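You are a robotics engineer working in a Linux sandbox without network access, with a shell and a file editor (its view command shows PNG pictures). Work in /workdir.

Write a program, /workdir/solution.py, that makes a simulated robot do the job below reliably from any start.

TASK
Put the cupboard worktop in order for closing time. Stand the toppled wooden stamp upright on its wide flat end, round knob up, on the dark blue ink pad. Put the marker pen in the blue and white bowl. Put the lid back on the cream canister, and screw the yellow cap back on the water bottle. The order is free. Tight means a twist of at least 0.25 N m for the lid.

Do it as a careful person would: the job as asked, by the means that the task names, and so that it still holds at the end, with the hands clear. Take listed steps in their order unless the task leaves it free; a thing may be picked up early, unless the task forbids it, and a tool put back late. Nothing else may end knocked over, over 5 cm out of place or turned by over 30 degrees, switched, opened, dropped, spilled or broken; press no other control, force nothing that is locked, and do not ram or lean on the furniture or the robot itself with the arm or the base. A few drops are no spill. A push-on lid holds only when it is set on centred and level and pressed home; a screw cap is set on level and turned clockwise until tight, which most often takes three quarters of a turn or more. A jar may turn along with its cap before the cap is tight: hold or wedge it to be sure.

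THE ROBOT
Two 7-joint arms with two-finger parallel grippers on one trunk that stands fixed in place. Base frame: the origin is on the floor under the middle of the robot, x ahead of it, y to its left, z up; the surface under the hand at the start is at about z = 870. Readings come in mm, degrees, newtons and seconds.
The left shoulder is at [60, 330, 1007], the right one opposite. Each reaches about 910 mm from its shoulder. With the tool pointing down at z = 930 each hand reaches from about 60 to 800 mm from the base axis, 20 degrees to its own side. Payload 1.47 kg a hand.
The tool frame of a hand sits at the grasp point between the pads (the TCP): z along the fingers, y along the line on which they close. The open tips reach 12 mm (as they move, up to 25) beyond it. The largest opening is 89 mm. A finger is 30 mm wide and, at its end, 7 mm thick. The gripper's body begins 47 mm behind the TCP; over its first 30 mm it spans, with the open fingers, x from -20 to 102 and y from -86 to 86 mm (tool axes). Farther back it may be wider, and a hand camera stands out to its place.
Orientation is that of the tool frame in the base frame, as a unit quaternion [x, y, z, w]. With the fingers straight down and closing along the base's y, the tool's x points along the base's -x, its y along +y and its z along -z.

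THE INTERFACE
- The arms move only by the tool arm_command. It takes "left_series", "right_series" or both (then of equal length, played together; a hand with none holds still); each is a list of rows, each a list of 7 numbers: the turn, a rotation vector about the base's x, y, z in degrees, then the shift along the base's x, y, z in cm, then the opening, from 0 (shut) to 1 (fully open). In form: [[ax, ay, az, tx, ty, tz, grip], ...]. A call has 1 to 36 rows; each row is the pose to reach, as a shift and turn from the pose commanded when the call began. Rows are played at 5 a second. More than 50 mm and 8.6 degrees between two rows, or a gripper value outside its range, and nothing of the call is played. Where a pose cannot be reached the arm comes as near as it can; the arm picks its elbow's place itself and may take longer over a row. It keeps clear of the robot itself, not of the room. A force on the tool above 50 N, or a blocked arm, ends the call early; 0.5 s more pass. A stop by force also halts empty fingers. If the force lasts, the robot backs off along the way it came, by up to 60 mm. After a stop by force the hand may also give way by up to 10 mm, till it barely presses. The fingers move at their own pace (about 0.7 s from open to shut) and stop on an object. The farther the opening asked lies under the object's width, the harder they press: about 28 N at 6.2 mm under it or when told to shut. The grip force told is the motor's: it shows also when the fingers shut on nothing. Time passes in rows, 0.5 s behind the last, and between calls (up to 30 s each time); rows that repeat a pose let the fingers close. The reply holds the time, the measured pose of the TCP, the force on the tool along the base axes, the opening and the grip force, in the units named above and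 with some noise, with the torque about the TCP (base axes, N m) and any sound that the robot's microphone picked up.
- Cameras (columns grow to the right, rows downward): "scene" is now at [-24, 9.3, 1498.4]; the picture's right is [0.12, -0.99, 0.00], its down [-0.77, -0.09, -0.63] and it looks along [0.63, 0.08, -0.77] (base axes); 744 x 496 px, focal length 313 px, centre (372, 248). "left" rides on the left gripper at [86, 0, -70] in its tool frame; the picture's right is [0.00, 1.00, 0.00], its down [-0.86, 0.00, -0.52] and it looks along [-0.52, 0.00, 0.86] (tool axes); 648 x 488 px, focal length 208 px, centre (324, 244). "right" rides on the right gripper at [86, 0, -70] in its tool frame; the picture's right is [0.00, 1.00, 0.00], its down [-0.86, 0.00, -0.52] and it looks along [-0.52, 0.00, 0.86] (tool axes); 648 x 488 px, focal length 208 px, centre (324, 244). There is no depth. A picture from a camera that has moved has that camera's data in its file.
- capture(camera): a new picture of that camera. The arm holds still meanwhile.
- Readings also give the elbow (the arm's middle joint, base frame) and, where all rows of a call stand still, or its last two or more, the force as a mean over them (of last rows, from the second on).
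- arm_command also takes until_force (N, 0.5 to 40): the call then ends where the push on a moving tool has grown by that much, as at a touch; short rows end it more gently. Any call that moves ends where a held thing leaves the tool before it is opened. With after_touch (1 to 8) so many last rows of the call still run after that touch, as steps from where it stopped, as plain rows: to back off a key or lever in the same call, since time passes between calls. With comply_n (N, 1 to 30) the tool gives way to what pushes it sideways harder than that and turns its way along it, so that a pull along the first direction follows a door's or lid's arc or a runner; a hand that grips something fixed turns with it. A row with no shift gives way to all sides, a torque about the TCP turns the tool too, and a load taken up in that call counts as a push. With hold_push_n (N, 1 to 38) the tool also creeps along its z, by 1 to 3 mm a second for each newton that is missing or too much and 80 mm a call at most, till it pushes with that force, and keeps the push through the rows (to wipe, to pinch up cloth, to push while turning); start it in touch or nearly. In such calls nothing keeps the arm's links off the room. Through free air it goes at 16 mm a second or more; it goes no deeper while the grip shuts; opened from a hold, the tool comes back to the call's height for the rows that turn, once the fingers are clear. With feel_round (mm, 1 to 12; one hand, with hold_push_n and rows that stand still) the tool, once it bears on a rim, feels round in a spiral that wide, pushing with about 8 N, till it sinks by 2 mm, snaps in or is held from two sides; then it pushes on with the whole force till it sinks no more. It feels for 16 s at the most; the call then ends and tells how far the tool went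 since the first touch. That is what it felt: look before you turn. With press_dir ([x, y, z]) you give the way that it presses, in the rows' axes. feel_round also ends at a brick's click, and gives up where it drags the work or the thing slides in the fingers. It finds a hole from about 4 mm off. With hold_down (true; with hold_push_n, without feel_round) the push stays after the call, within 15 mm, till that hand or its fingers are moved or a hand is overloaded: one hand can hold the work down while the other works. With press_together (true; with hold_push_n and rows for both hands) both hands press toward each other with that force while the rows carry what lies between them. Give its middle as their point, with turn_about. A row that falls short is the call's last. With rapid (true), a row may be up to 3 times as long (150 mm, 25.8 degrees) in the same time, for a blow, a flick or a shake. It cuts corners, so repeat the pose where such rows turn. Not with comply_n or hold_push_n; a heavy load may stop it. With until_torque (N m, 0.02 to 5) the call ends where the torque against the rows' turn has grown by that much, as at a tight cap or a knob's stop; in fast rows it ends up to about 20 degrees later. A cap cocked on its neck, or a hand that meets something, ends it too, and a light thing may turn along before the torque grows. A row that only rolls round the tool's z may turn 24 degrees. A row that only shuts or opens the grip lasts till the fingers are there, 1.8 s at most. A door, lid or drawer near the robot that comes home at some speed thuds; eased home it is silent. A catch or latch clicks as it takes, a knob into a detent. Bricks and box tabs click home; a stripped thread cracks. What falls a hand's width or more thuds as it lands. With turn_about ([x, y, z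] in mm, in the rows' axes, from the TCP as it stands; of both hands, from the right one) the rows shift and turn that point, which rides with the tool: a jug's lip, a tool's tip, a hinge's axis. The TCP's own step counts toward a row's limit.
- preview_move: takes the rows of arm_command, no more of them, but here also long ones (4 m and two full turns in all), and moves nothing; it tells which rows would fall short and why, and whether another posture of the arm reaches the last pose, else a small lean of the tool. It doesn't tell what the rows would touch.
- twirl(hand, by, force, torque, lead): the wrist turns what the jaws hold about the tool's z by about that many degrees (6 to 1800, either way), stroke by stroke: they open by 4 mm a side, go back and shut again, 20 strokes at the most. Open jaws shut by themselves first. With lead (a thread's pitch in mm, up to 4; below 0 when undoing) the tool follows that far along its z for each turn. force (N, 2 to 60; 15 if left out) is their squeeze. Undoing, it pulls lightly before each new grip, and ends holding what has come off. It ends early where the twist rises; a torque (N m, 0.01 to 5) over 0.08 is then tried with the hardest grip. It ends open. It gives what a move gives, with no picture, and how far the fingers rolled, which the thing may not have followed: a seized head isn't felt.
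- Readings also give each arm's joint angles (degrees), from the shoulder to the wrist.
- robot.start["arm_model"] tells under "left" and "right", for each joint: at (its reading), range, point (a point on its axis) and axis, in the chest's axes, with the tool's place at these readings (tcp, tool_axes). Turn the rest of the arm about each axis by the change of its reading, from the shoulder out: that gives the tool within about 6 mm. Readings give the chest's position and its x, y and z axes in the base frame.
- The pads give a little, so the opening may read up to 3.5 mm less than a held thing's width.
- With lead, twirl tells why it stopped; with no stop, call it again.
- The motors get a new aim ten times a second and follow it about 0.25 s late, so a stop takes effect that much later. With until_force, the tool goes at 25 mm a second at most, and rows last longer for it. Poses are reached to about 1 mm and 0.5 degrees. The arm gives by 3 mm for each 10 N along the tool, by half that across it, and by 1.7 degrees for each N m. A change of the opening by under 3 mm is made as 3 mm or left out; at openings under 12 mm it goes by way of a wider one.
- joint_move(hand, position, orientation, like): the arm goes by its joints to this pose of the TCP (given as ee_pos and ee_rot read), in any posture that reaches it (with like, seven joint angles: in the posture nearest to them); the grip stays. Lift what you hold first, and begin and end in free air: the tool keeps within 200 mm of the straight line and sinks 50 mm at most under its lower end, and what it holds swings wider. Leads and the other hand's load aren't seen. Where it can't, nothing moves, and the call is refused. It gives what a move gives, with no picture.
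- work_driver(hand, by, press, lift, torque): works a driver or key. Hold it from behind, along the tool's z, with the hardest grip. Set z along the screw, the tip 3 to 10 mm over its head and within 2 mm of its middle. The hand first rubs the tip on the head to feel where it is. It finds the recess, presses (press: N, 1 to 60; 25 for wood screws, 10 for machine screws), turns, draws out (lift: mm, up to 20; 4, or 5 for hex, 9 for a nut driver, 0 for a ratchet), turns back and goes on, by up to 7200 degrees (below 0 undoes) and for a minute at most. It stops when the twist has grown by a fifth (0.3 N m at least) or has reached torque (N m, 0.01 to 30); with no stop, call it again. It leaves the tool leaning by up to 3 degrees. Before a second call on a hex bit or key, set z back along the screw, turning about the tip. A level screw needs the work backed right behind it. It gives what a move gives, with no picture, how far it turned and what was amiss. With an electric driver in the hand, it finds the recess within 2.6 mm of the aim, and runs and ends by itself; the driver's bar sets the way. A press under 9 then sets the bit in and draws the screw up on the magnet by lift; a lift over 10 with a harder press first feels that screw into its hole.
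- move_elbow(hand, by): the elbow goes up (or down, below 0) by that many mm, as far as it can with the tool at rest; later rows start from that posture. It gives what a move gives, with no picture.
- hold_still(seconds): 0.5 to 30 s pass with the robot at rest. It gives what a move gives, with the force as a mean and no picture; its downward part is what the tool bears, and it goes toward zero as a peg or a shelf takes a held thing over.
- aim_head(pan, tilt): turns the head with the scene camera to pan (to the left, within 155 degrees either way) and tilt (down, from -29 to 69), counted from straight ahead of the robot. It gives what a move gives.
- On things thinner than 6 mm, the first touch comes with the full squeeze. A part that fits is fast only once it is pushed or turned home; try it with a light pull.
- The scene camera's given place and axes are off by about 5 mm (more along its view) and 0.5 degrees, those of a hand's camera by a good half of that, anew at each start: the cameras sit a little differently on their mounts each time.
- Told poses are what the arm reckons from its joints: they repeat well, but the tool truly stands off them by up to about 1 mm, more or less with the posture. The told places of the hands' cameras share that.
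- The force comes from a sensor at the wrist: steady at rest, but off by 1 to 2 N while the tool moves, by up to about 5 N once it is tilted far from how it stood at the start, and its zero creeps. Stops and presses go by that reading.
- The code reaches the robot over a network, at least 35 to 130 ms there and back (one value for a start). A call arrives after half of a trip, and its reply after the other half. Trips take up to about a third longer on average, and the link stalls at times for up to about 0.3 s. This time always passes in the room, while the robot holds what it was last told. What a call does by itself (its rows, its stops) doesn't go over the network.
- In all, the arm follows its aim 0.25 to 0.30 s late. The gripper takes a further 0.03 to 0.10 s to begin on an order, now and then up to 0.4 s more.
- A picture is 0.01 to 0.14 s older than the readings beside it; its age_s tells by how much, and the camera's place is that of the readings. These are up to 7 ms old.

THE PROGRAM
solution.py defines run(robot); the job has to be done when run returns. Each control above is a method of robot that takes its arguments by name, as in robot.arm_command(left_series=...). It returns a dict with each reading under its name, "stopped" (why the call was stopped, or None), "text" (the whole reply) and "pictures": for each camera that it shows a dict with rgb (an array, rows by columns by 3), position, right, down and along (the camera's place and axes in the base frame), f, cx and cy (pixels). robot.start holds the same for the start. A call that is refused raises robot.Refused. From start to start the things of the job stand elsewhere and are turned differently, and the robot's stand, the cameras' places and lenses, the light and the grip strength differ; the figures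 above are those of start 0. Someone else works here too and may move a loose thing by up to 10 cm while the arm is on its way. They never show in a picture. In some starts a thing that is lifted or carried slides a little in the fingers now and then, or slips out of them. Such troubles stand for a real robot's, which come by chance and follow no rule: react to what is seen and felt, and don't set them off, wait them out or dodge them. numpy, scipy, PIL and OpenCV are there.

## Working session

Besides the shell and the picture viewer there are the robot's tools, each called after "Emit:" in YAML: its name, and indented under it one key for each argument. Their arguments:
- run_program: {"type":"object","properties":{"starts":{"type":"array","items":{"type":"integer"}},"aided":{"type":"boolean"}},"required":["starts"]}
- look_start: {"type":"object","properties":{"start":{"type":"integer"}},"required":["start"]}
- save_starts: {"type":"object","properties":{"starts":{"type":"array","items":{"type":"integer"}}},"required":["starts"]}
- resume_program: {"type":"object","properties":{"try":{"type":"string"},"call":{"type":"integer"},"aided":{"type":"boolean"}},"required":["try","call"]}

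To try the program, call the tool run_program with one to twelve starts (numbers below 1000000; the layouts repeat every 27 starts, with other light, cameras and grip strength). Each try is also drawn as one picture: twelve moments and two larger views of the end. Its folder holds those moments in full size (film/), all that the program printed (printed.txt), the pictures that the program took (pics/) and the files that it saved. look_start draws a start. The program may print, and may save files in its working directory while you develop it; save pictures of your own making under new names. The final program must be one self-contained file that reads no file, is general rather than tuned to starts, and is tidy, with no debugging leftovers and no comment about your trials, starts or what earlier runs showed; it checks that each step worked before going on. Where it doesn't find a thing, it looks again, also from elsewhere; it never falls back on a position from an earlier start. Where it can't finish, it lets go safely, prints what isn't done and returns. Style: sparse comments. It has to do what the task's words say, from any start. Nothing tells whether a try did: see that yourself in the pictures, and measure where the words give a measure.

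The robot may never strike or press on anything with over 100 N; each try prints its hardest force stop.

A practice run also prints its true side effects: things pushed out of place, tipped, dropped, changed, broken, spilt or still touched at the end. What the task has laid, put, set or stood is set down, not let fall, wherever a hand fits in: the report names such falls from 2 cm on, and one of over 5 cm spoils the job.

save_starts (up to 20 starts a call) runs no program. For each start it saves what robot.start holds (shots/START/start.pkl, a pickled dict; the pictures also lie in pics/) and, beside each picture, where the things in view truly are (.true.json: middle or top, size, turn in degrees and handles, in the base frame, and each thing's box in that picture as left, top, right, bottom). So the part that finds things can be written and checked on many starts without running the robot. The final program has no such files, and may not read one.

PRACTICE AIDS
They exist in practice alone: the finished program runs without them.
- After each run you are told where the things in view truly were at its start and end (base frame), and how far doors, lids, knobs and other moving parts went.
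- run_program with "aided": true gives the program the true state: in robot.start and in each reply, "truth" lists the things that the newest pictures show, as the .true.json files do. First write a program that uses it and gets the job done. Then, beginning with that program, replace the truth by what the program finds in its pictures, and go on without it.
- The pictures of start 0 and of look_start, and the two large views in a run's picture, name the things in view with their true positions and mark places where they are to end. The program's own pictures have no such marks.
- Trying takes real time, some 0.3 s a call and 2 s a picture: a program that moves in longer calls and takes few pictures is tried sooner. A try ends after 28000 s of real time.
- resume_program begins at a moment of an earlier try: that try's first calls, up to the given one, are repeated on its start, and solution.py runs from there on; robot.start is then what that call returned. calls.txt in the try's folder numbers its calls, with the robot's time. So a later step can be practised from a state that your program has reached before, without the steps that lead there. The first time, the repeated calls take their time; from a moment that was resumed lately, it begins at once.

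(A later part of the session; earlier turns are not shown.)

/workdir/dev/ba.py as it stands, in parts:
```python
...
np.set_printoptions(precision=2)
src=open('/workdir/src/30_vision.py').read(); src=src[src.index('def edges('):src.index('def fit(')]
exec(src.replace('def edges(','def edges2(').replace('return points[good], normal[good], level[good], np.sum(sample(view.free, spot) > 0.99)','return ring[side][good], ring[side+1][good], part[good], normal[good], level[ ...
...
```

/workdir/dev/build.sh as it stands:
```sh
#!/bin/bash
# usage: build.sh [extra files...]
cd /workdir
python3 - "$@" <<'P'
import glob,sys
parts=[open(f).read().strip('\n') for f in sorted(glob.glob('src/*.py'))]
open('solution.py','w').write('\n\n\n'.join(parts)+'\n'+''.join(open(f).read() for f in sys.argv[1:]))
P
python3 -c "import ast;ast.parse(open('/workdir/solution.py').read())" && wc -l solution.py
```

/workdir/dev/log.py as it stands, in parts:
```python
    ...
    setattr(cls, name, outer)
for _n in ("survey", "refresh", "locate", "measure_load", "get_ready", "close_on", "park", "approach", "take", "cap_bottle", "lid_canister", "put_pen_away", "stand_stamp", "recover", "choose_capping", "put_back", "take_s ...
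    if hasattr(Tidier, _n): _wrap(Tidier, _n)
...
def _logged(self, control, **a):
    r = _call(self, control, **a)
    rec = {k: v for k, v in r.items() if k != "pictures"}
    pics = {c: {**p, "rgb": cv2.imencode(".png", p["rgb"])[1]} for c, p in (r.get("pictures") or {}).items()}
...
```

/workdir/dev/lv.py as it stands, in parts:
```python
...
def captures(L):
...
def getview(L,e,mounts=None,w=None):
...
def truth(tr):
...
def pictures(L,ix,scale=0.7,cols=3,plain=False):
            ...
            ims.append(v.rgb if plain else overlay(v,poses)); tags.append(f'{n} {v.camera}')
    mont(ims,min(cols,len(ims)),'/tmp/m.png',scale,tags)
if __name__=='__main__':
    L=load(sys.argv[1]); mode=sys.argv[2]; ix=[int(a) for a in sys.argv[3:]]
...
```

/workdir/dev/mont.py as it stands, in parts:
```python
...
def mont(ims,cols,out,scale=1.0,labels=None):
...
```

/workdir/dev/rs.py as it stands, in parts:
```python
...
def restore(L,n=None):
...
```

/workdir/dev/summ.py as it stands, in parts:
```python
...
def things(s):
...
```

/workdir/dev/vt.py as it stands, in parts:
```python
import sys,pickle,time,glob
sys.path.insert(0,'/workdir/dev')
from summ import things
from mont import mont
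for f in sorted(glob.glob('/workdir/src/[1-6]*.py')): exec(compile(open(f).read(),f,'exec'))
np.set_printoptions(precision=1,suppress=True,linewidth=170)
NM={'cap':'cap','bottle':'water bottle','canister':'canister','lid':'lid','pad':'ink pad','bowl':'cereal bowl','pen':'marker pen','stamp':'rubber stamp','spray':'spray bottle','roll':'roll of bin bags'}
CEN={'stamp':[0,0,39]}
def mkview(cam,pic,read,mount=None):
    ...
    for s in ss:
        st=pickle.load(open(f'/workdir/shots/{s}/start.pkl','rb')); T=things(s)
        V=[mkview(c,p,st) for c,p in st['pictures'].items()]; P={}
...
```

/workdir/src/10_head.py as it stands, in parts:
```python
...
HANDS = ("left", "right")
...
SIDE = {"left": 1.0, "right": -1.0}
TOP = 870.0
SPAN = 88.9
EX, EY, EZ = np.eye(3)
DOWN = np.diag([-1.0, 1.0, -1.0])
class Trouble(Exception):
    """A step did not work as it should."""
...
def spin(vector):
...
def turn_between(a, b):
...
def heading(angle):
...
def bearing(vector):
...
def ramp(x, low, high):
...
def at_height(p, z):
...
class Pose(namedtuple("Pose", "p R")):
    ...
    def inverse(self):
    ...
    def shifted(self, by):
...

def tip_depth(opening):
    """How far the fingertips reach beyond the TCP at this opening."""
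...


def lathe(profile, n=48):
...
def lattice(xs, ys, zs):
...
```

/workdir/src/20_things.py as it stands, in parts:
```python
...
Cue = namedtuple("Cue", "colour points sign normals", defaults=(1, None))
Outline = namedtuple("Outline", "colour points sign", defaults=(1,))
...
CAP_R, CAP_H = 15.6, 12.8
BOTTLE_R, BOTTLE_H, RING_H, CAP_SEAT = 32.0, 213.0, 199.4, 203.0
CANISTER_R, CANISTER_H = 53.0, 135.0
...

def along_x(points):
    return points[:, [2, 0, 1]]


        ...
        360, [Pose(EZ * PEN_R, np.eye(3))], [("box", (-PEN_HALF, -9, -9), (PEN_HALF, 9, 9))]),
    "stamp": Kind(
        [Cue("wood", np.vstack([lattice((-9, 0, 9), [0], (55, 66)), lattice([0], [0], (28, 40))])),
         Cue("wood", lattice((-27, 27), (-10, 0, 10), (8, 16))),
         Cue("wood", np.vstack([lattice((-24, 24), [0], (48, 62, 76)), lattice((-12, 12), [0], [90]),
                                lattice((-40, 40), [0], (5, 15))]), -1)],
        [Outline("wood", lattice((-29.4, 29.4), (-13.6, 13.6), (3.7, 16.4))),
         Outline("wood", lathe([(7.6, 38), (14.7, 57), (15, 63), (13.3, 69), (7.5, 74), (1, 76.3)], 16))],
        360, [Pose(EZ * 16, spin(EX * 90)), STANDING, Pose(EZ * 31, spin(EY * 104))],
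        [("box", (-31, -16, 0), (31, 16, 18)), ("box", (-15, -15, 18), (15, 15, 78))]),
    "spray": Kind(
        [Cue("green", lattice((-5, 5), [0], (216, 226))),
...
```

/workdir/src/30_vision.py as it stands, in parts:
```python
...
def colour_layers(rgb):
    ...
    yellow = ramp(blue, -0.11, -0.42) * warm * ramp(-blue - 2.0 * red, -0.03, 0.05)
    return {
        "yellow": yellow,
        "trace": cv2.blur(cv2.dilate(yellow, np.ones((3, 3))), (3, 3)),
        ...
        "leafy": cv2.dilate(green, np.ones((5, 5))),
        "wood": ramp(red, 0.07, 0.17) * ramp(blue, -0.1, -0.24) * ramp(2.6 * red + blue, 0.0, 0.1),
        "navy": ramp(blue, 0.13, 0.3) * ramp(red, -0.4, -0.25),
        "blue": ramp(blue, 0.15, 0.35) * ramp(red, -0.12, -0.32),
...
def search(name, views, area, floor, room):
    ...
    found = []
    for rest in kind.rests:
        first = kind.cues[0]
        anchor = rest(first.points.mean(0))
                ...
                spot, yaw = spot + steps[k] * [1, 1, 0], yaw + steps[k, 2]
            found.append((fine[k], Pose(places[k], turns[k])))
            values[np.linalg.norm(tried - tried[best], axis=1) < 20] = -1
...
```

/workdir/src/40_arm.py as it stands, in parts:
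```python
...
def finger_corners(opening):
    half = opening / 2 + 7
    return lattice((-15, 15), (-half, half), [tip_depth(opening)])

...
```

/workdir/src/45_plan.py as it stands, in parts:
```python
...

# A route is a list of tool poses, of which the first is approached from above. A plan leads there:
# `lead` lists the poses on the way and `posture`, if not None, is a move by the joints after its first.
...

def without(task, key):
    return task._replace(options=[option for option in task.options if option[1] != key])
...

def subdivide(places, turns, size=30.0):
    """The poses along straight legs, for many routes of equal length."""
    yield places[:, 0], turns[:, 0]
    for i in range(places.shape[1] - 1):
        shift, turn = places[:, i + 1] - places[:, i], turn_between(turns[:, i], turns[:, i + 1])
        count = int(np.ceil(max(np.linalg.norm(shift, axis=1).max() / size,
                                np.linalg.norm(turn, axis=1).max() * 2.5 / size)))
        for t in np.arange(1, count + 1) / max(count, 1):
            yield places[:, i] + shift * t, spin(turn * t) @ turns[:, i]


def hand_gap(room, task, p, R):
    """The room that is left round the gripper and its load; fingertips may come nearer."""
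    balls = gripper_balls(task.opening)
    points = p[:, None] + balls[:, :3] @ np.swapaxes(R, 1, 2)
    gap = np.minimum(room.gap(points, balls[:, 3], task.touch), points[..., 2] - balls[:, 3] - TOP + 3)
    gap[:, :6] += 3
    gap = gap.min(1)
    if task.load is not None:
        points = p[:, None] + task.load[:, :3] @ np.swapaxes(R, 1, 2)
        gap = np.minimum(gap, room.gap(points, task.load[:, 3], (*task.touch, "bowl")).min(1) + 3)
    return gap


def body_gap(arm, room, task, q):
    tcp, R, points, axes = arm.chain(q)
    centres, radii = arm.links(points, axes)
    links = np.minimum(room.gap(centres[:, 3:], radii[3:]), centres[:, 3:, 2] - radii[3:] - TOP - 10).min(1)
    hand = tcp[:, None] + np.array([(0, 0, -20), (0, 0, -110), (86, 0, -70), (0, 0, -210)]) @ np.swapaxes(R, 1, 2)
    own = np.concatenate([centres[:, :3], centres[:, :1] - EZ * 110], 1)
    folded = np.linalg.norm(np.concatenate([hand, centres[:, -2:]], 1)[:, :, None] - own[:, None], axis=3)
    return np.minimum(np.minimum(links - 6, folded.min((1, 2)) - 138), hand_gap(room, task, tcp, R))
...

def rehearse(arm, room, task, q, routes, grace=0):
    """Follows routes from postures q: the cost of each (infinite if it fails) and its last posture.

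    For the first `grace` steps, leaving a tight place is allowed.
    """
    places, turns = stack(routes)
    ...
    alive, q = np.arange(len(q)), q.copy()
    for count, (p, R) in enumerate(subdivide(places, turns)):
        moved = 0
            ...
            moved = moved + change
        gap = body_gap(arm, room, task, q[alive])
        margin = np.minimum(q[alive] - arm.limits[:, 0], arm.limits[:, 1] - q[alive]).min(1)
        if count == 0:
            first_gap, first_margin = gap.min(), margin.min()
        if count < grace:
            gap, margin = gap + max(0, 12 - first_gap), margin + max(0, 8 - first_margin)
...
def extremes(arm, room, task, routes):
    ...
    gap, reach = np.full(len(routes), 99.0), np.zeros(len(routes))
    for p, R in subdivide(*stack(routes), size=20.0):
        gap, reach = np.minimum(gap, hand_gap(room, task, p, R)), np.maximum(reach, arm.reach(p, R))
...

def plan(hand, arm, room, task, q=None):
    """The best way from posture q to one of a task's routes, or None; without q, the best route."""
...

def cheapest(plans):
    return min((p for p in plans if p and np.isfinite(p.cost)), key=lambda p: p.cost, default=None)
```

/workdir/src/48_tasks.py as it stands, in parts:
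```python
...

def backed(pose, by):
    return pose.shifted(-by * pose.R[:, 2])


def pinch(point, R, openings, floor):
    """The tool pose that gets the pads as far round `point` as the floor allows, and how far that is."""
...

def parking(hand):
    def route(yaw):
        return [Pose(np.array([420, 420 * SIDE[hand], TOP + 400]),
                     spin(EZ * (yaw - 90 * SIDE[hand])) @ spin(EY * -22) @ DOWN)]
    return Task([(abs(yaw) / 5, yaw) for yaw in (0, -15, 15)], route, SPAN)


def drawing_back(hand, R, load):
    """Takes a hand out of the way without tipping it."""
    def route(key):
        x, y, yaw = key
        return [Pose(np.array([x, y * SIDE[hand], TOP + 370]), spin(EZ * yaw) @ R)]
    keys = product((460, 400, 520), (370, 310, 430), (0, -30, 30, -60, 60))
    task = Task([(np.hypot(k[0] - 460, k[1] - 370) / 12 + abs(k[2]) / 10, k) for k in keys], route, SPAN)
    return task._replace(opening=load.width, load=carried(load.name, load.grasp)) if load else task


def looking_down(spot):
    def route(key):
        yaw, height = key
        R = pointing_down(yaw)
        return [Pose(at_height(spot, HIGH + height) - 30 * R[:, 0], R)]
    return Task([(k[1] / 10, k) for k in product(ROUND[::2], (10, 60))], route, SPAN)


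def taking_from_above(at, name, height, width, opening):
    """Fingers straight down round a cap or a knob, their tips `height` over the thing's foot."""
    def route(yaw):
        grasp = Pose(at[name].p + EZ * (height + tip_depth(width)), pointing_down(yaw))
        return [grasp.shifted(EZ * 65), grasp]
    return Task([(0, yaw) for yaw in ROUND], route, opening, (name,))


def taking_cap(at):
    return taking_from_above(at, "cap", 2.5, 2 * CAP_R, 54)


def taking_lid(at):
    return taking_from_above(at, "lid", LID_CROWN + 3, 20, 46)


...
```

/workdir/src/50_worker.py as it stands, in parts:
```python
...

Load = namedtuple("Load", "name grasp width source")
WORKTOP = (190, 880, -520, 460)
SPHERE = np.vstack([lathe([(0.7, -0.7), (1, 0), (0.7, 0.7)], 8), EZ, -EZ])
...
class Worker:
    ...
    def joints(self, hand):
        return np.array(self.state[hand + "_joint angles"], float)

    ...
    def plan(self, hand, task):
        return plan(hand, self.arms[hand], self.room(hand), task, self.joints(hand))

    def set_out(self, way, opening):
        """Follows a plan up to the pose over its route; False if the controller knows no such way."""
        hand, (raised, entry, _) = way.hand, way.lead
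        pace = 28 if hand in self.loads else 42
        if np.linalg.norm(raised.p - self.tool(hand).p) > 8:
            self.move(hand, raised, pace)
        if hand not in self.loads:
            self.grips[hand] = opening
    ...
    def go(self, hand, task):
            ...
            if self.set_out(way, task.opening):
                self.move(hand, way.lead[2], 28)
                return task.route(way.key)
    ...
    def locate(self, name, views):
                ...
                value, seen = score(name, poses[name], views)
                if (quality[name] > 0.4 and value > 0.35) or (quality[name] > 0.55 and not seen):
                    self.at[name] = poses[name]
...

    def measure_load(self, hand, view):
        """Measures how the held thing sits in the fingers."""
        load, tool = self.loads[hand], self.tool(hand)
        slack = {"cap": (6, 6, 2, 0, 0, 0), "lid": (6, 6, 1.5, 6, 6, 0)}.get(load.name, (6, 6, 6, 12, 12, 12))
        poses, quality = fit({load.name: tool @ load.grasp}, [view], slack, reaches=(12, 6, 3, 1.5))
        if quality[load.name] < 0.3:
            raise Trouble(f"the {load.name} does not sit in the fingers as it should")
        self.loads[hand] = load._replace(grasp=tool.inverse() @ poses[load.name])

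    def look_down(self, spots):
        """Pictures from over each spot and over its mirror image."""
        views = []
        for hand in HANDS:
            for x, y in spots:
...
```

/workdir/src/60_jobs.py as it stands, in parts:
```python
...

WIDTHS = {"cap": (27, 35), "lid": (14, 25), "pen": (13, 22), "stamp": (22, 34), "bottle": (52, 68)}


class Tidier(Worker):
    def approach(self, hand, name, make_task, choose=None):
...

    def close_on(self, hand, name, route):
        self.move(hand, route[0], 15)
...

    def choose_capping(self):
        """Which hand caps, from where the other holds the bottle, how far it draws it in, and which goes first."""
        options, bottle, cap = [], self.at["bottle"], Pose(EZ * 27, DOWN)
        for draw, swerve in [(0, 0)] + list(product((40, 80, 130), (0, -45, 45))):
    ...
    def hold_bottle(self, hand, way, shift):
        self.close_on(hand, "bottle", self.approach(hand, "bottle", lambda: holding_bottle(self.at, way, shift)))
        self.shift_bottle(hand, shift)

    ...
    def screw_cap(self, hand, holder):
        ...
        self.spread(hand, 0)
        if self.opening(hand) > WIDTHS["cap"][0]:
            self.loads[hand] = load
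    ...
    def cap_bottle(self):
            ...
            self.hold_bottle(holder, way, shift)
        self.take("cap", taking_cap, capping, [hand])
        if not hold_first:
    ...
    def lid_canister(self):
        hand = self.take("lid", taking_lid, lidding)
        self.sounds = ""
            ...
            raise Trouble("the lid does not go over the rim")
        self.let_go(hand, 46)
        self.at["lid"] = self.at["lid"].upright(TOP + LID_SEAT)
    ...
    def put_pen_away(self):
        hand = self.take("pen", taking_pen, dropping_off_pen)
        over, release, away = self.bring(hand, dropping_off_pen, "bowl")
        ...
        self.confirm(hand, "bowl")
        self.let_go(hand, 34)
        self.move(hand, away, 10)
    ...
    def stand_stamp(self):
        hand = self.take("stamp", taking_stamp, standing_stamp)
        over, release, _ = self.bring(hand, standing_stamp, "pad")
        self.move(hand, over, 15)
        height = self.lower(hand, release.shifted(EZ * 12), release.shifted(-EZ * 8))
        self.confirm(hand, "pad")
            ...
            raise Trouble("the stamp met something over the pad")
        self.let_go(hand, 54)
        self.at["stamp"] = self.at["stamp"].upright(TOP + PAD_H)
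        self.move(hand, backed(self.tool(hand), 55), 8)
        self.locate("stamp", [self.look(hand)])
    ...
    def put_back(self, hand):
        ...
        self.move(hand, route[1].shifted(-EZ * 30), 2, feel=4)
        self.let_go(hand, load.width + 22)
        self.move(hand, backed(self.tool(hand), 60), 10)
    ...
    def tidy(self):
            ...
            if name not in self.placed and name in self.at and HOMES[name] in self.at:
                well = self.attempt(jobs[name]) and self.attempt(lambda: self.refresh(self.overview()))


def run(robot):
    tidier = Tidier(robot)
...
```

```bash
cd /workdir && cat > dev/ed.py <<'P'
H,T,V,A,PL,K,W,J=['/workdir/src/'+x+'.py' for x in('10_head','20_things','30_vision','40_arm','45_plan','48_tasks','50_worker','60_jobs')]
def sub(f,a,b,n=1):
    s=open(f).read(); assert s.count(a)>=1,(f,a); open(f,'w').write(s.replace(a,b) if n==0 else s.replace(a,b,n))
def between(f,a,b,new):
    s=open(f).read(); i=s.index(a); j=len(s) if b is None else s.index(b,i); open(f,'w').write(s[:i]+new+s[j:])
P
grep -h "op[0-9.]* " <(python3 dev/lv.py runs/019_start3 t 20 60) | grep -m3 "op[56]" | cut -c1-100
python3 - <<'P'
import sys; sys.path.insert(0,'/workdir/dev')
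from ed import *
# ---- planner
between(PL,'# A route is','def without','''# A route is a list of tool poses, of which the first is approached from above. A task offers routes
# by (cost, key); its fingers stand at `opening`, or at `width` on the thing, and may come at what `touch`
# names. A plan's `lead` lists the poses up to the route; given a `posture`, the third is reached by the joints.
Load = namedtuple("Load", "name grasp width source", defaults=(None,))
Task = namedtuple("Task", "options route opening width touch load", defaults=(SPAN, SPAN, (), None))
Plan = namedtuple("Plan", "cost hand key lead posture final")
HIGH = TOP + 345.0


''')
between(PL,'def subdivide','def body_gap','''def subdivide(places, turns, size=30.0):
    """The poses along straight legs, each with the number of its leg, for many routes of equal length."""
    yield 0, places[:, 0], turns[:, 0]
    for i in range(places.shape[1] - 1):
        shift, turn = places[:, i + 1] - places[:, i], turn_between(turns[:, i], turns[:, i + 1])
        count = int(np.ceil(max(np.linalg.norm(shift, axis=1).max() / size,
                                np.linalg.norm(turn, axis=1).max() * 2.5 / size)))
        for t in np.arange(1, count + 1) / max(count, 1):
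            yield i, places[:, i] + shift * t, spin(turn * t) @ turns[:, i]


def hand_gap(room, task, p, R):
    """The room that is left round the gripper and its load; fingertips may come nearer."""
    def placed(points):
        return p[:, None] + points[:, :3] @ np.swapaxes(R, 1, 2)
    balls = gripper_balls(task.opening)
    points = placed(balls)
    gap = np.minimum(room.gap(points, balls[:, 3], task.touch), points[..., 2] - balls[:, 3] - TOP + 3)
    gap[:, :6] += 3
    gap = gap.min(1)
    if gap.min() < 20:
        corners = placed(np.vstack([finger_corners(task.opening), finger_corners(task.width)]))
        gap = np.minimum(gap, room.gap(corners, 0, task.touch).min(1) + 1)
    if task.load:
        balls = cover(task.load.name)
        points = placed(task.load.grasp(balls[:, :3]))
        gap = np.minimum(gap, room.gap(points, balls[:, 3], (*task.touch, "bowl")).min(1) + 3)
    return gap


''')
sub(PL,'''def rehearse(arm, room, task, q, routes, grace=0):
    """Follows routes from postures q: the cost of each (infinite if it fails) and its last posture.

    For the first `grace` steps, leaving a tight place is allowed.
    """''','''def rehearse(arm, room, task, q, routes, leaving=None):
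    """Follows routes from postures q: the cost of each (infinite if it fails) and its last posture.

    Given `leaving`, the fingers keep that opening for two legs, and the start may be a tight place.
    """''')
sub(PL,"for count, (p, R) in enumerate(subdivide(places, turns)):","for count, (leg, p, R) in enumerate(subdivide(places, turns)):")
sub(PL,"        gap = body_gap(arm, room, task, q[alive])\n","        early = leaving is not None and leg < 2\n        gap = body_gap(arm, room, task._replace(opening=leaving, width=leaving) if early else task, q[alive])\n")
sub(PL,"        if count < grace:","        if leaving is not None and count < 3:")
sub(PL,"for p, R in subdivide(*stack(routes), size=20.0):","for _, p, R in subdivide(*stack(routes), size=20.0):")
between(PL,'def plan(','def cheapest','''def way_up(arm, room, task, q, opening):
    """The best way from posture q up into free air: its three poses, its cost and its last posture."""
    here = Pose(*(part[0] for part in arm.chain(q[None])[:2]))
    exits = [here, aloft(arm, here, here.p[2] + 70), backed(here, 60), backed(here, 130)]
    ways = [[here, out, aloft(arm, out, HIGH)] for out in exits]
    costs, finals = rehearse(arm, room, task, np.tile(q, (4, 1)), ways, opening)
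    k = np.argmin(costs + [0, 8, 8, 12])
    return ways[k], costs[k], finals[k]


def plan(hand, arm, room, task, q=None, opening=SPAN):
    """The best way from posture q to one of a task's routes, or None; without q, the best route."""
    rng = np.random.default_rng(0)
    listed, best = shortlist(arm, room, task), None
    if q is not None:
        (here, out, raised), rise, risen = way_up(arm, room, task, q, opening)
    for first in range(0, min(len(listed), 240), 24):
        batch = listed[first:first + 24]
        if best and batch[0][0] > best.cost - 15:
            break
        tries = [item for item in batch for _ in range(10)]
        ways = [way for *_, route in batch for way in [[aloft(arm, route[0], HIGH), *route]] * 10]
        places, turns = stack(ways)
        postures = arm.postures(places[:, 0], turns[:, 0], rng)
        costs, finals = rehearse(arm, room, task, postures, ways)
        costs += [item[1] for item in tries]
        fine = np.isfinite(costs)
        if q is not None and fine.any():
            costs[fine] += swing_cost(arm, room, task, risen, postures[fine])
            costs += rise / 3 + (40 if task.load else 4)
        k = np.argmin(costs)
        lead = None if q is None else [out, raised, *ways[k][:2]]
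        plans = [Plan(costs[k], hand, tries[k][2], lead, postures[k], finals[k])]
        if q is not None:
            tries, ways = list(product(batch, (0, 60, 130, 210, 300))), []
            for (*_, route), lift in tries:
                level = max(here.p[2], route[0].p[2])
                level = max(level, min(level + lift, HIGH + 40))
                ways.append([here, out, aloft(arm, out, level), aloft(arm, route[0], level), *route])
            costs, finals = rehearse(arm, room, task, np.tile(q, (len(ways), 1)), ways, opening)
            costs += [item[1] + lift * (0.02 if task.load else 0.005) for item, lift in tries]
            k = np.argmin(costs)
            plans.append(Plan(costs[k], hand, tries[k][0][2], ways[k][1:5], None, finals[k]))
        best = cheapest(plans + [best])
    return best


''')
sub(K,'''def backed(pose, by):
    return pose.shifted(-by * pose.R[:, 2])


''','')
sub(H,'''def tip_depth(''','''def backed(pose, by):
    return pose.shifted(-by * pose.R[:, 2])


def tip_depth(''')
sub(A,'''    half = opening / 2 + 7
    return lattice((-15, 15), (-half, half), [tip_depth(opening)])''','''    half = opening / 2
    return lattice((-15, 15), (-half - 7, -half, half, half + 7), [tip_depth(opening)])''')
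# ---- tasks
between(K,'def parking(',None,'''def parking(hand):
    def route(yaw):
        return [Pose(np.array([420, 420 * SIDE[hand], TOP + 400]),
                     spin(EZ * (yaw - 90 * SIDE[hand])) @ spin(EY * -22) @ DOWN)]
    return Task([(abs(yaw) / 5, yaw) for yaw in (0, -15, 15)], route)


def drawing_back(hand, R, load):
    """Takes a hand out of the way without tipping it."""
    def route(key):
        x, y, yaw = key
        return [Pose(np.array([x, y * SIDE[hand], TOP + 370]), spin(EZ * yaw) @ R)]
    keys = product((460, 400, 520), (370, 310, 430), (0, -30, 30, -60, 60))
    options = [(np.hypot(k[0] - 460, k[1] - 370) / 12 + abs(k[2]) / 10, k) for k in keys]
    return carrying(load, options, route, 0) if load else Task(options, route)


def looking_down(spot):
    def route(key):
        yaw, height = key
        R = pointing_down(yaw)
        return [Pose(at_height(spot, HIGH + height) - 30 * R[:, 0], R)]
    return Task([(k[1] / 10, k) for k in product(ROUND[::2], (10, 60))], route)


def carrying(load, options, route, slack, touch=()):
    """A task with a load, at the end of which the fingers open by `slack`."""
    return Task(options, route, load.width + slack, load.width, touch, load)


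def taking_from_above(at, name, height, width, opening):
    """Fingers straight down round a cap or a knob, their tips `height` over the thing's foot."""
    def route(yaw):
        grasp = Pose(at[name].p + EZ * (height + tip_depth(width)), pointing_down(yaw))
        return [grasp.shifted(EZ * 65), grasp]
    return Task([(0, yaw) for yaw in ROUND], route, opening, width, (name,))


def taking_cap(at):
    return taking_from_above(at, "cap", 2.5, 2 * CAP_R, 54)


def taking_lid(at):
    return taking_from_above(at, "lid", LID_CROWN + 3, 20.5, 46)


def holding_bottle(at, way, shift):
    def route(key):
        turn, height = key
        hold = Pose(at["bottle"].p + EZ * height, np.c_[EZ, heading(way + turn - 90), heading(way + turn)])
        return [backed(hold, 85), hold, hold.shifted(shift)]
    return Task([(abs(k[0]) / 7 + abs(k[1] - 112) / 3, k) for k in product((0, -7, 7), (112, 104, 118))],
                route, SPAN, 60, ("bottle",))


def topping(at, load, rim, aside, level):
    """Brings a cap or a lid over its vessel, to the side at first so that the camera sees past it."""
    def route(yaw):
        R = pointing_down(yaw) @ level
        seat = Pose(at[HOMES[load.name]].p + EZ * rim - R @ load.grasp.p, R)
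        view = seat.shifted(EZ * 42 - aside * heading(bearing(R[:, 0])))
        return [view, seat.shifted(EZ * 12), seat.shifted(-EZ * 16)]
    return carrying(load, [(0, yaw) for yaw in ROUND], route, 22, (HOMES[load.name],))


def capping(at, load):
    return topping(at, load, BOTTLE_H, 25, np.eye(3))


def lidding(at, load):
    return topping(at, load, CANISTER_H, 60, spin(np.degrees(np.cross(load.grasp.R[:, 2], -EZ))))


def taking(name, grasp, keys, opening, width):
    """Comes at a thing along the fingers; `grasp` gives the pose and the cost for each key."""
    def route(key):
        pose = grasp(*key)[0]
        return [backed(pose, 68), pose]
    options = [(grasp(*key)[1], key) for key in keys]
    return Task([option for option in options if np.isfinite(option[0])], route, opening, width, (name,))


def shallowness(bite):
    return np.inf if bite < 3 else 0.6 * max(10 - bite, 0) ** 2


def taking_pen(at):
    def grasp(along, pitch, roll, flip):
        pen = at["pen"]
        R = pen.R @ spin(EX * roll) @ spin(EY * pitch) @ pointing_down(flip)
        pose, bite = pinch(pen(EX * along), R, (36, 2 * PEN_R), pen.p[2] - PEN_R + 2)
        return pose, abs(along) / 5 + abs(pitch) / 4 + abs(roll) + shallowness(bite + 1.5)
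    return taking("pen", grasp, product((0, -22, 22, -44, 44), (0, -15, 15, -30, 30), (0, -7, 7), (0, 180)), 36, 17)


def pen_rest(slope):
    """Where the middle of a sloping pen lies lowest in the bowl: its distance off the axis and its height."""
    line = np.linspace(PEN_R - PEN_HALF, PEN_HALF - PEN_R, 40)[:, None] * spin(EY * -slope)[:, 0]
    spots = lattice(np.arange(0, 34.0), [0], np.arange(45, 85.0))
    clear = solid_distance(("shell", BOWL_INSIDE), spots[:, None] + line).min(1) > PEN_R
    return min(spots[clear], key=lambda spot: spot[2] + 0.1 * spot[0])


def dropping_off_pen(at, load):
    rests = {slope: pen_rest(slope) for slope in (8, 20, 30)}
    unrolled = spin(EX * np.degrees(np.arctan2(-load.grasp.R[2, 1], -load.grasp.R[2, 2])))
    tool = Pose(np.zeros(3), unrolled) @ load.grasp.inverse()

    def route(key):
        way, slope, end, roll = key
        frame = Pose(at["bowl"].p, spin(EZ * way))
        pen = frame @ Pose(rests[slope] + EZ * 3, spin(EY * -slope) @ spin(EX * roll) @ spin(EZ * end))
        release = pen @ tool
        return [release.shifted(EZ * 62), release, backed(release, 45).shifted(EZ * 15)]
    keys = product(ROUND, rests, (0, 180), (0, -20, 20, -40, 40))
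    return carrying(load, [(abs(k[1] - 20) / 3 + abs(k[3]) / 6, k) for k in keys], route, 17)


def taking_knob(at):
    """A hold on the stamp's knob; if it lies, the fingers lean toward the foot, so as to end up above the top."""
    stamp = at["stamp"]

    def from_above(tilt, yaw):
        R = pointing_down(yaw) @ spin(EY * tilt)
        return Pose(stamp(KNOB) - R[:, 2] * (tip_depth(31) - 14), R), tilt / 3

    def across(tilt, roll, flip):
        R = spin(EZ * bearing(stamp.R[:, 2])) @ spin(EX * roll) @ spin(EY * tilt) @ pointing_down(flip)
        pose, bite = pinch(stamp(KNOB - EZ * 2), R, (48, 31), stamp(KNOB)[2] - 13)
        return pose, 6 + abs(tilt - 35) / 3 + abs(roll) / 3 + shallowness(bite)
    if stamp.lean < 30:
        return taking("stamp", from_above, product((0, 25), ROUND), 48, 31)
    return taking("stamp", across, product((10, 18, 26, 34, 42, 50), (0, -8, 8), (0, 180)), 48, 31)


def taking_foot(at):
    """A hold on both ends of the lying stamp's foot, with the fingertips short of its sole."""
    stamp = at["stamp"]

    def grasp(tilt, clearance, flip):
        frame = Pose(stamp.p, spin(EZ * bearing(stamp.R[:, 2])))
        R = spin(EY * tilt) @ pointing_down(flip)
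        sine, cosine = np.sin(np.radians(tilt)), np.cos(np.radians(tilt))
        tips = np.array([3 + 15 * cosine, 0, clearance - 16 + 15 * sine])
        bite = 16 - tips[2] - (tips[0] - 11) * sine / cosine
        return frame @ Pose(tips - R[:, 2] * tip_depth(62), R), abs(tilt - 35) / 3 + shallowness(bite)
    flat = abs(stamp.R[2, 1]) > 0.9
    return taking("stamp", grasp, product((14, 20, 26, 33, 40, 47), (4, 10, 15.5), (0, 180) * flat), 77, 62)


def standing_stamp(at, load):
    def route(yaw):
        release = at["pad"] @ Pose(EZ * PAD_H, spin(EZ * yaw)) @ load.grasp.inverse()
        return [release.shifted(EZ * 40), release, backed(release, 60)]
    options = [(8 * abs(np.sin(np.radians(yaw))), yaw) for yaw in range(0, 360, 10)]
    return carrying(load, options, route, 17, ("pad",))


def putting_back(load):
    """Sets a thing down the way it lay, at or near the place that it came from."""
    def route(key):
        ahead, inward, yaw = key
        spot = load.source.p + [ahead, -inward * np.sign(load.source.p[1]), 0]
        release = Pose(spot, spin(EZ * yaw) @ load.source.R)
        return [release.shifted(EZ * 55), release.shifted(EZ * 10), backed(release, 60)]
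    keys = product((0, 40, 80, 130), (0, 40, 80, 130), (0, -30, 30))
    return carrying(load, [(np.hypot(*k[:2]) / 4 + abs(k[2]) / 5, k) for k in keys], route, 17)
''')
sub(K,"(0, 180) * flat","(0, 180) if flat else ()")
# ---- worker
sub(W,'Load = namedtuple("Load", "name grasp width source")\n','')
sub(W,"task, self.joints(hand))","task, self.joints(hand), self.opening(hand))")
sub(W,'''        hand, (raised, entry, _) = way.hand, way.lead
        pace = 28 if hand in self.loads else 42
        if np.linalg.norm(raised.p - self.tool(hand).p) > 8:
            self.move(hand, raised, pace)
''','''        hand, (out, raised, entry, _) = way.hand, way.lead
        pace = 28 if hand in self.loads else 42
        for pose in (out, raised):
            if np.linalg.norm(pose.p - self.tool(hand).p) > 8:
                self.move(hand, pose, pace)
''')
sub(W,"way.lead[2]","way.lead[-1]")
between(W,'    def measure_load','    def look_down','''    def measure_load(self, hand, view):
        """Measures how the held thing sits in the fingers; a pen or a stamp is first taken to have stayed put."""
        load, tool = self.loads[hand], self.tool(hand)
        tries = {"cap": [((6, 6, 2, 0, 0, 0), 0.3)], "lid": [((6, 6, 1.5, 6, 6, 0), 0.3)]}.get(
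            load.name, [((1.5, 1.5, 1.5, 1, 1, 1), 0.45), ((6, 6, 6, 12, 12, 12), 0.25)])
        for slack, least in tries:
            poses, quality = fit({load.name: tool @ load.grasp}, [view], slack, reaches=(2 * slack[0], 3, 1.5))
            if quality[load.name] > least:
                self.loads[hand] = load._replace(grasp=tool.inverse() @ poses[load.name])
                return
        raise Trouble(f"the {load.name} does not sit in the fingers as it should")

''')
sub(W,"reaches=(2 * slack[0], 3, 1.5)","reaches=(2 * slack[0], 5, 3, 1.5)")
sub(W,"if (quality[name] > 0.4 and value > 0.35) or (quality[name] > 0.55 and not seen):","if quality[name] > (0.4 if value > 0.35 else 0.6 if seen else 0.5):")
# ---- jobs
between(J,'WIDTHS =','class Tidier','')
sub(J,"way.lead[2]","way.lead[-1]")
between(J,'    def close_on','    def choose_capping','''    def close_on(self, hand, name, route, width):
        self.move(hand, route[0], 15)
        self.move(hand, backed(route[1], 30), 15)
        if self.move(hand, route[1], 4, feel=4) and np.linalg.norm(self.tool(hand).p - route[1].p) > 4:
            raise Trouble(f"the fingers met something on their way to the {name}")
        self.settle(hand, route[1])
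        self.spread(hand, 0)
        if abs(self.opening(hand) - width) > max(4, width / 8):
            raise Trouble(f"the fingers missed the {name}")
        tool = self.tool(hand)
        self.loads[hand] = Load(name, tool.inverse() @ self.at[name], self.opening(hand), tool)

    def let_go(self, hand, slack):
        self.at[self.loads[hand].name] = self.held(hand)
        self.spread(hand, min(self.loads.pop(hand).width + slack, SPAN))

    def best_pick(self, hand, name, grasping, placing):
        """A plan to take a thing in such a way that it can then be put in its place."""
        task, best = grasping(self.at), None
        for _ in range(8):
            pick = self.plan(hand, task)
            if pick is None or (best and pick.cost > best.cost - 20):
                break
            load = Load(name, task.route(pick.key)[-1].inverse() @ self.at[name], task.width)
            place = plan(hand, self.arms[hand], self.room(hand, [name]), placing(self.at, load), pick.final, load.width)
            if place:
                best = cheapest([best, pick._replace(cost=pick.cost + place.cost)])
            task = without(task, pick.key)
        return best

    def take(self, name, graspings, placing, hands=HANDS):
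        picks = [(self.best_pick(hand, name, grasping, placing), grasping) for hand in hands for grasping in graspings]
        pick, grasping = min(picks, key=lambda item: item[0].cost if item[0] else np.inf)
        if pick is None:
            raise Trouble(f"neither hand can bring the {name} to its place")
        hand, ready = pick.hand, [pick]
        route = self.approach(hand, name, lambda: grasping(self.at),
                              lambda: ready.pop() if ready else self.best_pick(hand, name, grasping, placing))
        self.close_on(hand, name, route, grasping(self.at).width)
        del self.at[name]
        self.move(hand, self.tool(hand).shifted(EZ * 35), 10)
        self.measure_load(hand, self.look(hand))
        return hand

    def bring(self, hand, placing, target):
        return self.approach(hand, target, lambda: placing(self.at, self.loads[hand]))

''')
sub(J,'Pose(EZ * 27, DOWN)','Load("cap", Pose(EZ * 27, DOWN), 2 * CAP_R)')
sub(J,'''        self.close_on(hand, "bottle", self.approach(hand, "bottle", lambda: holding_bottle(self.at, way, shift)))
''','''        route = self.approach(hand, "bottle", lambda: holding_bottle(self.at, way, shift))
        self.close_on(hand, "bottle", route, BOTTLE_WAIST)
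''')
sub(K,'route, SPAN, 60, ("bottle",))','route, SPAN, BOTTLE_WAIST, ("bottle",))')
sub(T,'BOTTLE_R, BOTTLE_H, RING_H, CAP_SEAT = 32.0, 213.0, 199.4, 203.0','BOTTLE_R, BOTTLE_WAIST, BOTTLE_H, RING_H, CAP_SEAT = 32.0, 60.0, 213.0, 199.4, 203.0')
sub(J,'if self.opening(hand) > WIDTHS["cap"][0]:','if self.opening(hand) > load.width - 4:')
sub(J,'self.take("cap", taking_cap,','self.take("cap", [taking_cap],')
sub(J,'self.take("lid", taking_lid,','self.take("lid", [taking_lid],')
sub(J,'self.take("pen", taking_pen,','self.take("pen", [taking_pen],')
sub(J,'self.take("stamp", taking_stamp,','self.take("stamp", [taking_knob, taking_foot],')
sub(J,'self.let_go(hand, 46)','self.let_go(hand, 22)')
sub(J,'self.let_go(hand, 34)','self.let_go(hand, 17)')
sub(J,'self.let_go(hand, 54)','self.let_go(hand, 17)')
sub(J,'self.let_go(hand, load.width + 22)','self.let_go(hand, 17)')
sub(J,'backed(self.tool(hand), 55), 8)','backed(self.tool(hand), 60), 8)')
sub(J,'release.shifted(EZ * 12), release.shifted(-EZ * 8))','release.shifted(EZ * 18), release.shifted(-EZ * 12))')
sub(J,'''self.attempt(lambda: self.refresh(self.overview()))
''','''self.attempt(lambda: self.refresh(self.overview()))
        if not well:
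            self.attempt(self.recover)
''')
P
dev/build.sh dev/log.py
cat > dev/pt.py <<'P'
from vt import *
import os
def world(s):
    f=f'/tmp/w{s}.pkl'
    st=pickle.load(open(f'/workdir/shots/{s}/start.pkl','rb')); T=things(s); at={}
    names=[n for n in KINDS if n in NM]
    if os.path.exists(f): miss=pickle.load(open(f,'rb'))
    else:
        V=[mkview(c,p,st) for c,p in st['pictures'].items()]
        miss={n:tuple(search(n,V,(190,880,-520,460),TOP,Room({}))) for n in names if NM[n] not in T}; pickle.dump(miss,open(f,'wb'))
    for n in names:
        if n in miss: at[n]=Pose(*miss[n]); continue
        t=T[NM[n]]; R=spin(EZ*t['yaw']); c=np.array(t['centre'])
        if n=='stamp':
            u=np.array(t['handles'][0])-c; R=spin(EZ*(bearing(u)+90))@spin(EX*90); at[n]=Pose(c-R[:,2]*39+EZ*(2 if c[2]>890 else 0),R)
        else: at[n]=Pose(at_height(c,879 if n=='pen' else TOP),R)
    class Rb: start=st
    w=Tidier(Rb); w.at=at; w.wall=max(740,at['bowl'].p[0]+75,at['spray'].p[0]+40,at['lid'].p[0]+56)
    for h in HANDS: w.state[h+'_joint angles']=w.plan(h,parking(h)).final
    return w
def fmt(p): return '-' if p is None else f"{p.hand[0]} {p.cost:.0f} {p.key}".replace(', ',',')
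if __name__=='__main__':
  what=sys.argv[1]
  for s in [int(a) for a in sys.argv[2:]] or range(27):
    w=world(s); t0=time.time(); out=[]
    if what=='cap':
        try: out=[str(w.choose_capping())]
        except Trouble as t: out=[str(t)]
    else:
        if what!='lid': w.at['lid']=w.at['canister'].shifted(EZ*LID_SEAT)
        w.at['cap']=w.at['bottle'].shifted(EZ*CAP_SEAT)
        if what=='stamp': del w.at['pen']
        gs,pl={'lid':([taking_lid],lidding),'pen':([taking_pen],dropping_off_pen),'stamp':([taking_knob,taking_foot],standing_stamp)}[what]
        out=[g.__name__[7:]+' '+' / '.join(fmt(w.best_pick(h,what,g,pl)) for h in HANDS) for g in gs]
    print(s,' | '.join(out),'%.0fs'%(time.time()-t0),flush=True)
P
export OMP_NUM_THREADS=1 OPENBLAS_NUM_THREADS=1; cd dev; (python3 pt.py stamp $(seq 0 13) > /tmp/a.txt 2>&1 &  python3 pt.py stamp $(seq 14 26) > /tmp/b.txt 2>&1; wait); cat /tmp/a.txt /tmp/b.txt
```

```text
 28 t  58.0 arm_com l [649.8, -241.3, 981.9] F[-0.4, 0.3, 0.3] op60.9   
 29 t  61.0 arm_com r [399.8, -202.2, 1269.5] F[0.0, 0.2, -0.1] op53.9   
 32 t  64.8 arm_com r [399.7, -202.3, 961.9] F[0.1, -0.1, 0.2] op53.9   
1635 solution.py
Traceback (most recent call last):
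  File "/workdir/dev/pt.py", line 25, in <module>
    w=world(s); t0=time.time(); out=[]
  File "/workdir/dev/pt.py", line 5, in world
    st=pickle.load(open(f'/workdir/shots/{s}/start.pkl','rb')); T=things(s); at={}
                                                                  ~~~~~~^^^
  File "/workdir/dev/summ.py", line 6, in things
    for t in json.load(open(f'shots/{s}/pics/000_{c}.true.json'))['things']:
                       ~~~~^^^^^^^^^^^^^^^^^^^^^^^^^^^^^^^^^^^^^
FileNotFoundError: [Errno 2] No such file or directory: 'shots/0/pics/000_scene.true.json'
Traceback (most recent call last):
  File "/workdir/dev/pt.py", line 25, in <module>
    w=world(s); t0=time.time(); out=[]
  File "/workdir/dev/pt.py", line 5, in world
    st=pickle.load(open(f'/workdir/shots/{s}/start.pkl','rb')); T=things(s); at={}
                                                                  ~~~~~~^^^
  File "/workdir/dev/summ.py", line 6, in things
    for t in json.load(open(f'shots/{s}/pics/000_{c}.true.json'))['things']:
                       ~~~~^^^^^^^^^^^^^^^^^^^^^^^^^^^^^^^^^^^^^
FileNotFoundError: [Errno 2] No such file or directory: 'shots/14/pics/000_scene.true.json'
```

```bash
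cd /workdir && cat > dev/pp.sh <<'P'
#!/bin/bash
export OMP_NUM_THREADS=1 OPENBLAS_NUM_THREADS=1; cd /workdir
(python3 dev/pt.py $1 $(seq 0 13) > /tmp/a.txt 2>&1 &  python3 dev/pt.py $1 $(seq 14 26) > /tmp/b.txt 2>&1; wait); cat /tmp/a.txt /tmp/b.txt
P
chmod +x dev/pp.sh; dev/pp.sh stamp
```

```text
0 knob l 75 (10,-8,180) / r 106 (10,-8,180) | foot l 45 (14,15.5,180) / r 87 (14,10,180) 7s
1 knob l 111 (34,8,0) / - | foot - / r 29 (33,10,180) 7s
2 knob - / - | foot l 84 (14,15.5,180) / r 70 (14,15.5,180) 1s
3 knob l 53 (26,0,180) / r 47 (34,0,0) | foot - / r 30 (33,10,180) 9s
4 knob l 70 (10,0,180) / r 59 (18,0,180) | foot l 40 (14,15.5,180) / r 31 (20,15.5,180) 9s
5 knob l 71 (10,0,180) / r 68 (10,-8,180) | foot - / r 50 (14,15.5,180) 7s
6 knob l 66 (18,0,180) / r 84 (26,-8,0) | foot - / r 74 (20,15.5,180) 10s
7 knob l 68 (10,0,180) / r 53 (18,0,180) | foot - / r 32 (20,15.5,180) 8s
8 knob - / - | foot l 64 (20,15.5,180) / r 111 (20,15.5,180) 3s
9 knob l 50 (50,0,0) / - | foot - / - 3s
10 knob l 72 (10,0,180) / r 60 (18,0,180) | foot l 46 (14,15.5,180) / r 33 (20,15.5,180) 9s
11 knob - / - | foot l 49 (47,10,0) / - 4s
12 knob l 64 (18,0,180) / r 52 (18,0,180) | foot - / r 30 (26,10,180) 8s
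13 knob l 59 (18,0,180) / r 43 (34,0,0) | foot - / r 31 (33,10,180) 10s
14 knob - / - | foot l 77 (14,15.5,180) / r 77 (26,15.5,180) 2s
15 knob l 75 (18,0,180) / r 60 (10,0,180) | foot - / r 37 (14,15.5,180) 7s
16 knob - / - | foot l 77 (14,15.5,180) / r 82 (20,15.5,180) 2s
17 knob l 69 (10,0,180) / r 59 (18,0,180) | foot - / r 38 (20,15.5,180) 10s
18 knob l 70 (10,0,180) / r 63 (18,0,180) | foot - / r 39 (20,15.5,180) 11s
19 knob l 78 (10,-8,180) / - | foot l 47 (14,15.5,180) / - 6s
20 knob l 60 (18,0,180) / r 60 (18,0,180) | foot - / r 36 (26,10,180) 9s
21 knob l 70 (10,0,180) / r 75 (10,-8,180) | foot - / r 64 (14,15.5,180) 8s
22 knob l 69 (18,0,180) / r 67 (10,-8,180) | foot l 80 (20,10,180) / - 7s
23 knob - / - | foot l 78 (14,15.5,180) / r 79 (14,15.5,180) 2s
24 knob l 58 (18,0,180) / r 46 (26,0,180) | foot - / r 24 (33,10,180) 11s
25 knob l 59 (34,0,0) / r 43 (34,0,0) | foot - / r 25 (33,10,180) 11s
26 knob l 84 (34,0,0) / r 76 (34,0,180) | foot - / r 57 (33,10,180) 12s
```

```bash
cd /workdir && python3 - <<'P'
import sys; sys.path.insert(0,'/workdir/dev')
from ed import *
between(T,'    "stamp": Kind(','        360, [Pose(EZ * 16','''    "stamp": Kind(
        [Cue("wood", np.vstack([lattice((-9, 0, 9), [0], (55, 66)), lattice([0], [0], (28, 40))])),
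         faces("grain", [(EZ, lattice((-26, -17, 17, 26), (-9, 9), [18]))]
               + [(s * EX, lattice([s * 31], (-8, 8), (7, 14))) for s in (-1, 1)]
               + [(s * EY, lattice((-28, -14, 14, 28), [s * 16], [16.5])) for s in (-1, 1)]),
         Cue("wood", np.vstack([lattice((-24, 24), [0], (48, 62, 76)), lattice((-12, 12), [0], [90]),
                                lattice((-40, 40), [0], (5, 15))]), -1)],
        [Outline("wood", lattice((-30.3, 30.3), (-15, 15), (14.6, 17.2))),
         Outline("wood", lathe([(6.5, 18), (7.4, 34), (14.7, 57), (15, 63), (13.3, 69), (7.5, 74), (1, 76.3)], 16))],
''')
sub(T,'''def along_x(''','''def faces(colour, parts):
    return Cue(colour, np.vstack([points for _, points in parts]), 1,
               np.vstack([np.tile(normal, (len(points), 1)) for normal, points in parts]))


def along_x(''')
sub(V,'''    return {
        "yellow": yellow,''','''    wood = ramp(red, 0.07, 0.17) * ramp(blue, -0.1, -0.24) * ramp(2.6 * red + blue, 0.0, 0.1)
    return {
        "yellow": yellow,''')
sub(V,'''        "wood": ramp(red, 0.07, 0.17) * ramp(blue, -0.1, -0.24) * ramp(2.6 * red + blue, 0.0, 0.1),
''','''        "wood": wood,
        "grain": 0.15 + 0.85 * cv2.dilate(wood, np.ones((3, 3))),
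''')
sub(V,"    for rest in kind.rests:\n","    for rank, rest in enumerate(kind.rests):\n")
sub(V,"found.append((fine[k], Pose","found.append((fine[k] * 0.9 ** rank, Pose")
P
cat > dev/st.py <<'P'
"""stamp finding on logged views"""
from rs import *
def tpose(t):
    c=np.array(t['centre']); u=np.array(t['handles'][0])-c; u/=np.linalg.norm(u); return c,u
def err(p,t):
    c,u=tpose(t); return np.linalg.norm(p(EZ*39)-c), np.degrees(np.arccos(np.clip(p.R[:,2]@u,-1,1)))
def cases():
    for s in range(40):
        st=pickle.load(open(f'/workdir/shots/{s}/start.pkl','rb')); T=things(s)
        if 'rubber stamp' in T: yield f's{s}',[mkview(c,p,st) for c,p in st['pictures'].items()],T['rubber stamp'],None
if __name__=='__main__':
  R=[]
  if 'a' in sys.argv[1]:
    for tag,V,t,_ in cases():
        p=search('stamp',V,WORKTOP,TOP,Room({})); p2,q=fit({'stamp':p},V); e=err(p2['stamp'],t); R.append([*e,100*score('stamp',p2['stamp'],V)[0],100*q['stamp']])
        if e[0]>12 or e[1]>15: print(tag,np.array(R[-1]),p.lean)
    R=np.array(R); print(R.min(0),np.median(R,0),R.max(0))
  if 'b' in sys.argv[1]:
    for run in sys.argv[2:]:
        L=load(run); calls=[i for i,e in enumerate(L) if e['kind']=='call']; T={}; C={n:(e,x) for n,e,x in captures(L)}
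        for n,i in enumerate(calls,1):
            T.update(truth(L[i]['reply'].get('truth')))
            nx=L[i+1] if i+1<len(L) else {}
            if n in C and nx.get('fn')=='locate' and nx['args']==['stamp']:
                w,_=restore(L,n); v,w=getview(L,C[n][0],C[n][1]['mounts'],w); t=T['stamp']
                p=w.find('stamp',[v],around(t['centre'],140),0.0); p2,q=fit({'stamp':p},[v],(30,30,0,0,0,30)); p2=p2['stamp']
                print(run[5:],n,np.array(err(p2,t)),'lean %.0f'%p2.lean,t.get('tilt'),'score %.2f q %.2f'%(score('stamp',p2,[v])[0],q['stamp']),np.array([support([c],p2.p[None],p2.R[None],[v])[0,0] for c in KINDS['stamp'].cues])*100)
P
python3 dev/st.py ab runs/019_start0 runs/019_start2 runs/019_start3 runs/019_start8 runs/015_start3
```

```text
s26 [12.4  5.2 89.9 47.4] 89.99999999999999
[ 0.8  0.1 78.6 31.6] [ 3.1  2.3 87.1 43.2] [12.4  5.2 94.3 60. ]
019_start0 127 [0.4 1.3] lean 90 89 score 1.00 q 0.64 [100.   99.2 100. ]
019_start0 145 [62.4 90. ] lean 90 0 score 0.57 q 0.25 [87.5 48.9 77. ]
019_start2 130 [0.9 1.2] lean 90 89 score 0.99 q 0.65 [100.   97.4 100. ]
019_start2 149 [30.5 90. ] lean 90 0 score 0.54 q 0.45 [49.9 70.3 82.8]
019_start2 172 [31.5 90. ] lean 90 0 score 0.66 q 0.19 [ 71.3  61.8 100. ]
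019_start2 189 [0.8 0. ] lean 0 0 score 0.80 q 0.47 [88.1 86.2 84.6]
019_start3 175 [1.  0.9] lean 90 89 score 0.91 q 0.51 [100.   83.7 100. ]
019_start3 238 [1.3 0.5] lean 90 89 score 0.59 q 0.13 [ 98.3  35.2 100. ]
019_start3 276 [4.3 0. ] lean 90 89 score 0.64 q 0.16 [ 95.9  43.  100. ]
019_start3 329 [1.5 0.5] lean 90 89 score 0.40 q 0.23 [ 98.2  16.  100. ]
019_start3 367 [1.9 0.1] lean 90 89 score 0.38 q 0.23 [ 97.   15.1 100. ]
019_start8 127 [1.3 1.7] lean 90 89 score 0.99 q 0.58 [100.   97.2 100. ]
019_start8 166 [0.7 1.3] lean 90 89 score 0.92 q 0.52 [100.   84.6 100. ]
019_start8 244 [0.1 0.6] lean 90 89 score 0.72 q 0.41 [ 62.5  82.5 100. ]
019_start8 344 [0.1 1.5] lean 90 89 score 0.68 q 0.40 [ 62.5  73.8 100. ]
019_start8 349 [0.1 1. ] lean 90 89 score 0.63 q 0.39 [ 62.5  63.4 100. ]
015_start3 209 [1.  1.5] lean 90 89 score 0.93 q 0.49 [100.   87.2 100. ]
015_start3 234 [0.2 0.6] lean 90 89 score 0.92 q 0.51 [100.   85.5 100. ]
015_start3 264 [35.1 90. ] lean 90 0 score 0.66 q 0.11 [99.5 63.  69.4]
015_start3 309 [28.1 90. ] lean 90 0 score 0.81 q 0.33 [ 86.6  76.2 100. ]
015_start3 314 [27.8 90. ] lean 90 0 score 0.59 q 0.22 [ 87.5  40.1 100. ]
015_start3 336 [31.3 90. ] lean 90 0 score 0.76 q 0.21 [ 86.8  65.8 100. ]
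015_start3 341 [28.1 90. ] lean 90 0 score 0.86 q 0.21 [ 99.4  74.9 100. ]
```

```bash
cd /workdir && cat > /tmp/t.py <<'P'
import sys; sys.path.insert(0,'/workdir/dev')
from rs import *
def chroma(rgb):
    image = cv2.GaussianBlur(np.asarray(rgb, np.float32), (0, 0), 0.7)
    grey = image[::4, ::4].reshape(-1, 3) + 1.0
    grey = grey[(grey.mean(1) > 45) & (grey.mean(1) < 220)]
    tint = np.log(grey / grey.mean(1, keepdims=True))
    cast = np.median(tint, 0)
    for width in (0.06, 0.03, 0.02):
        near = np.abs(tint - cast).max(1) < width
        cast = np.median(tint[near], 0) if near.any() else cast
    image = image / (np.exp(cast) * np.median(grey.mean(1))).astype(np.float32)
    log = np.log(image + 0.06)
    return log[..., 0] - log[..., 1], log[..., 2] - log[..., 1], image.mean(2)
ims=[];tags=[]
for run,ix in (('runs/019_start0',(145,)),('runs/019_start2',(149,172)),('runs/019_start3',(238,329)),('runs/019_start8',(178,244)),('runs/015_start3',(309,))):
    L=load(run)
    for n,e,nxt in captures(L):
        if n in ix:
            v,w=getview(L,e,nxt['mounts']); t=truth(e['reply']['truth'])['stamp']; c=v.pixels(np.array(t['centre'])).astype(int); r=70
            red,blue,shine=chroma(v.rgb)
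            crop=lambda im: cv2.resize(np.pad(im,((r,r),(r,r),(0,0)))[c[1]:c[1]+2*r,c[0]:c[0]+2*r],None,fx=1.5,fy=1.5,interpolation=cv2.INTER_NEAREST)
            g=lambda x: np.repeat((np.clip(x,0,1)*255).astype(np.uint8)[...,None],3,2)
            new=ramp(red,0.035,0.1)*ramp(red-blue,0.08,0.2)*ramp(2.6*red+blue,0.0,0.08)
            ims+=[crop(v.rgb),crop(g(v.layers['wood'])),crop(g(new))]; tags+=[f'{run[-1]} {n}','','']
mont(ims,6,'/tmp/m.png',1,tags)
P
python3 /tmp/t.py
```

```text
(no output)
```

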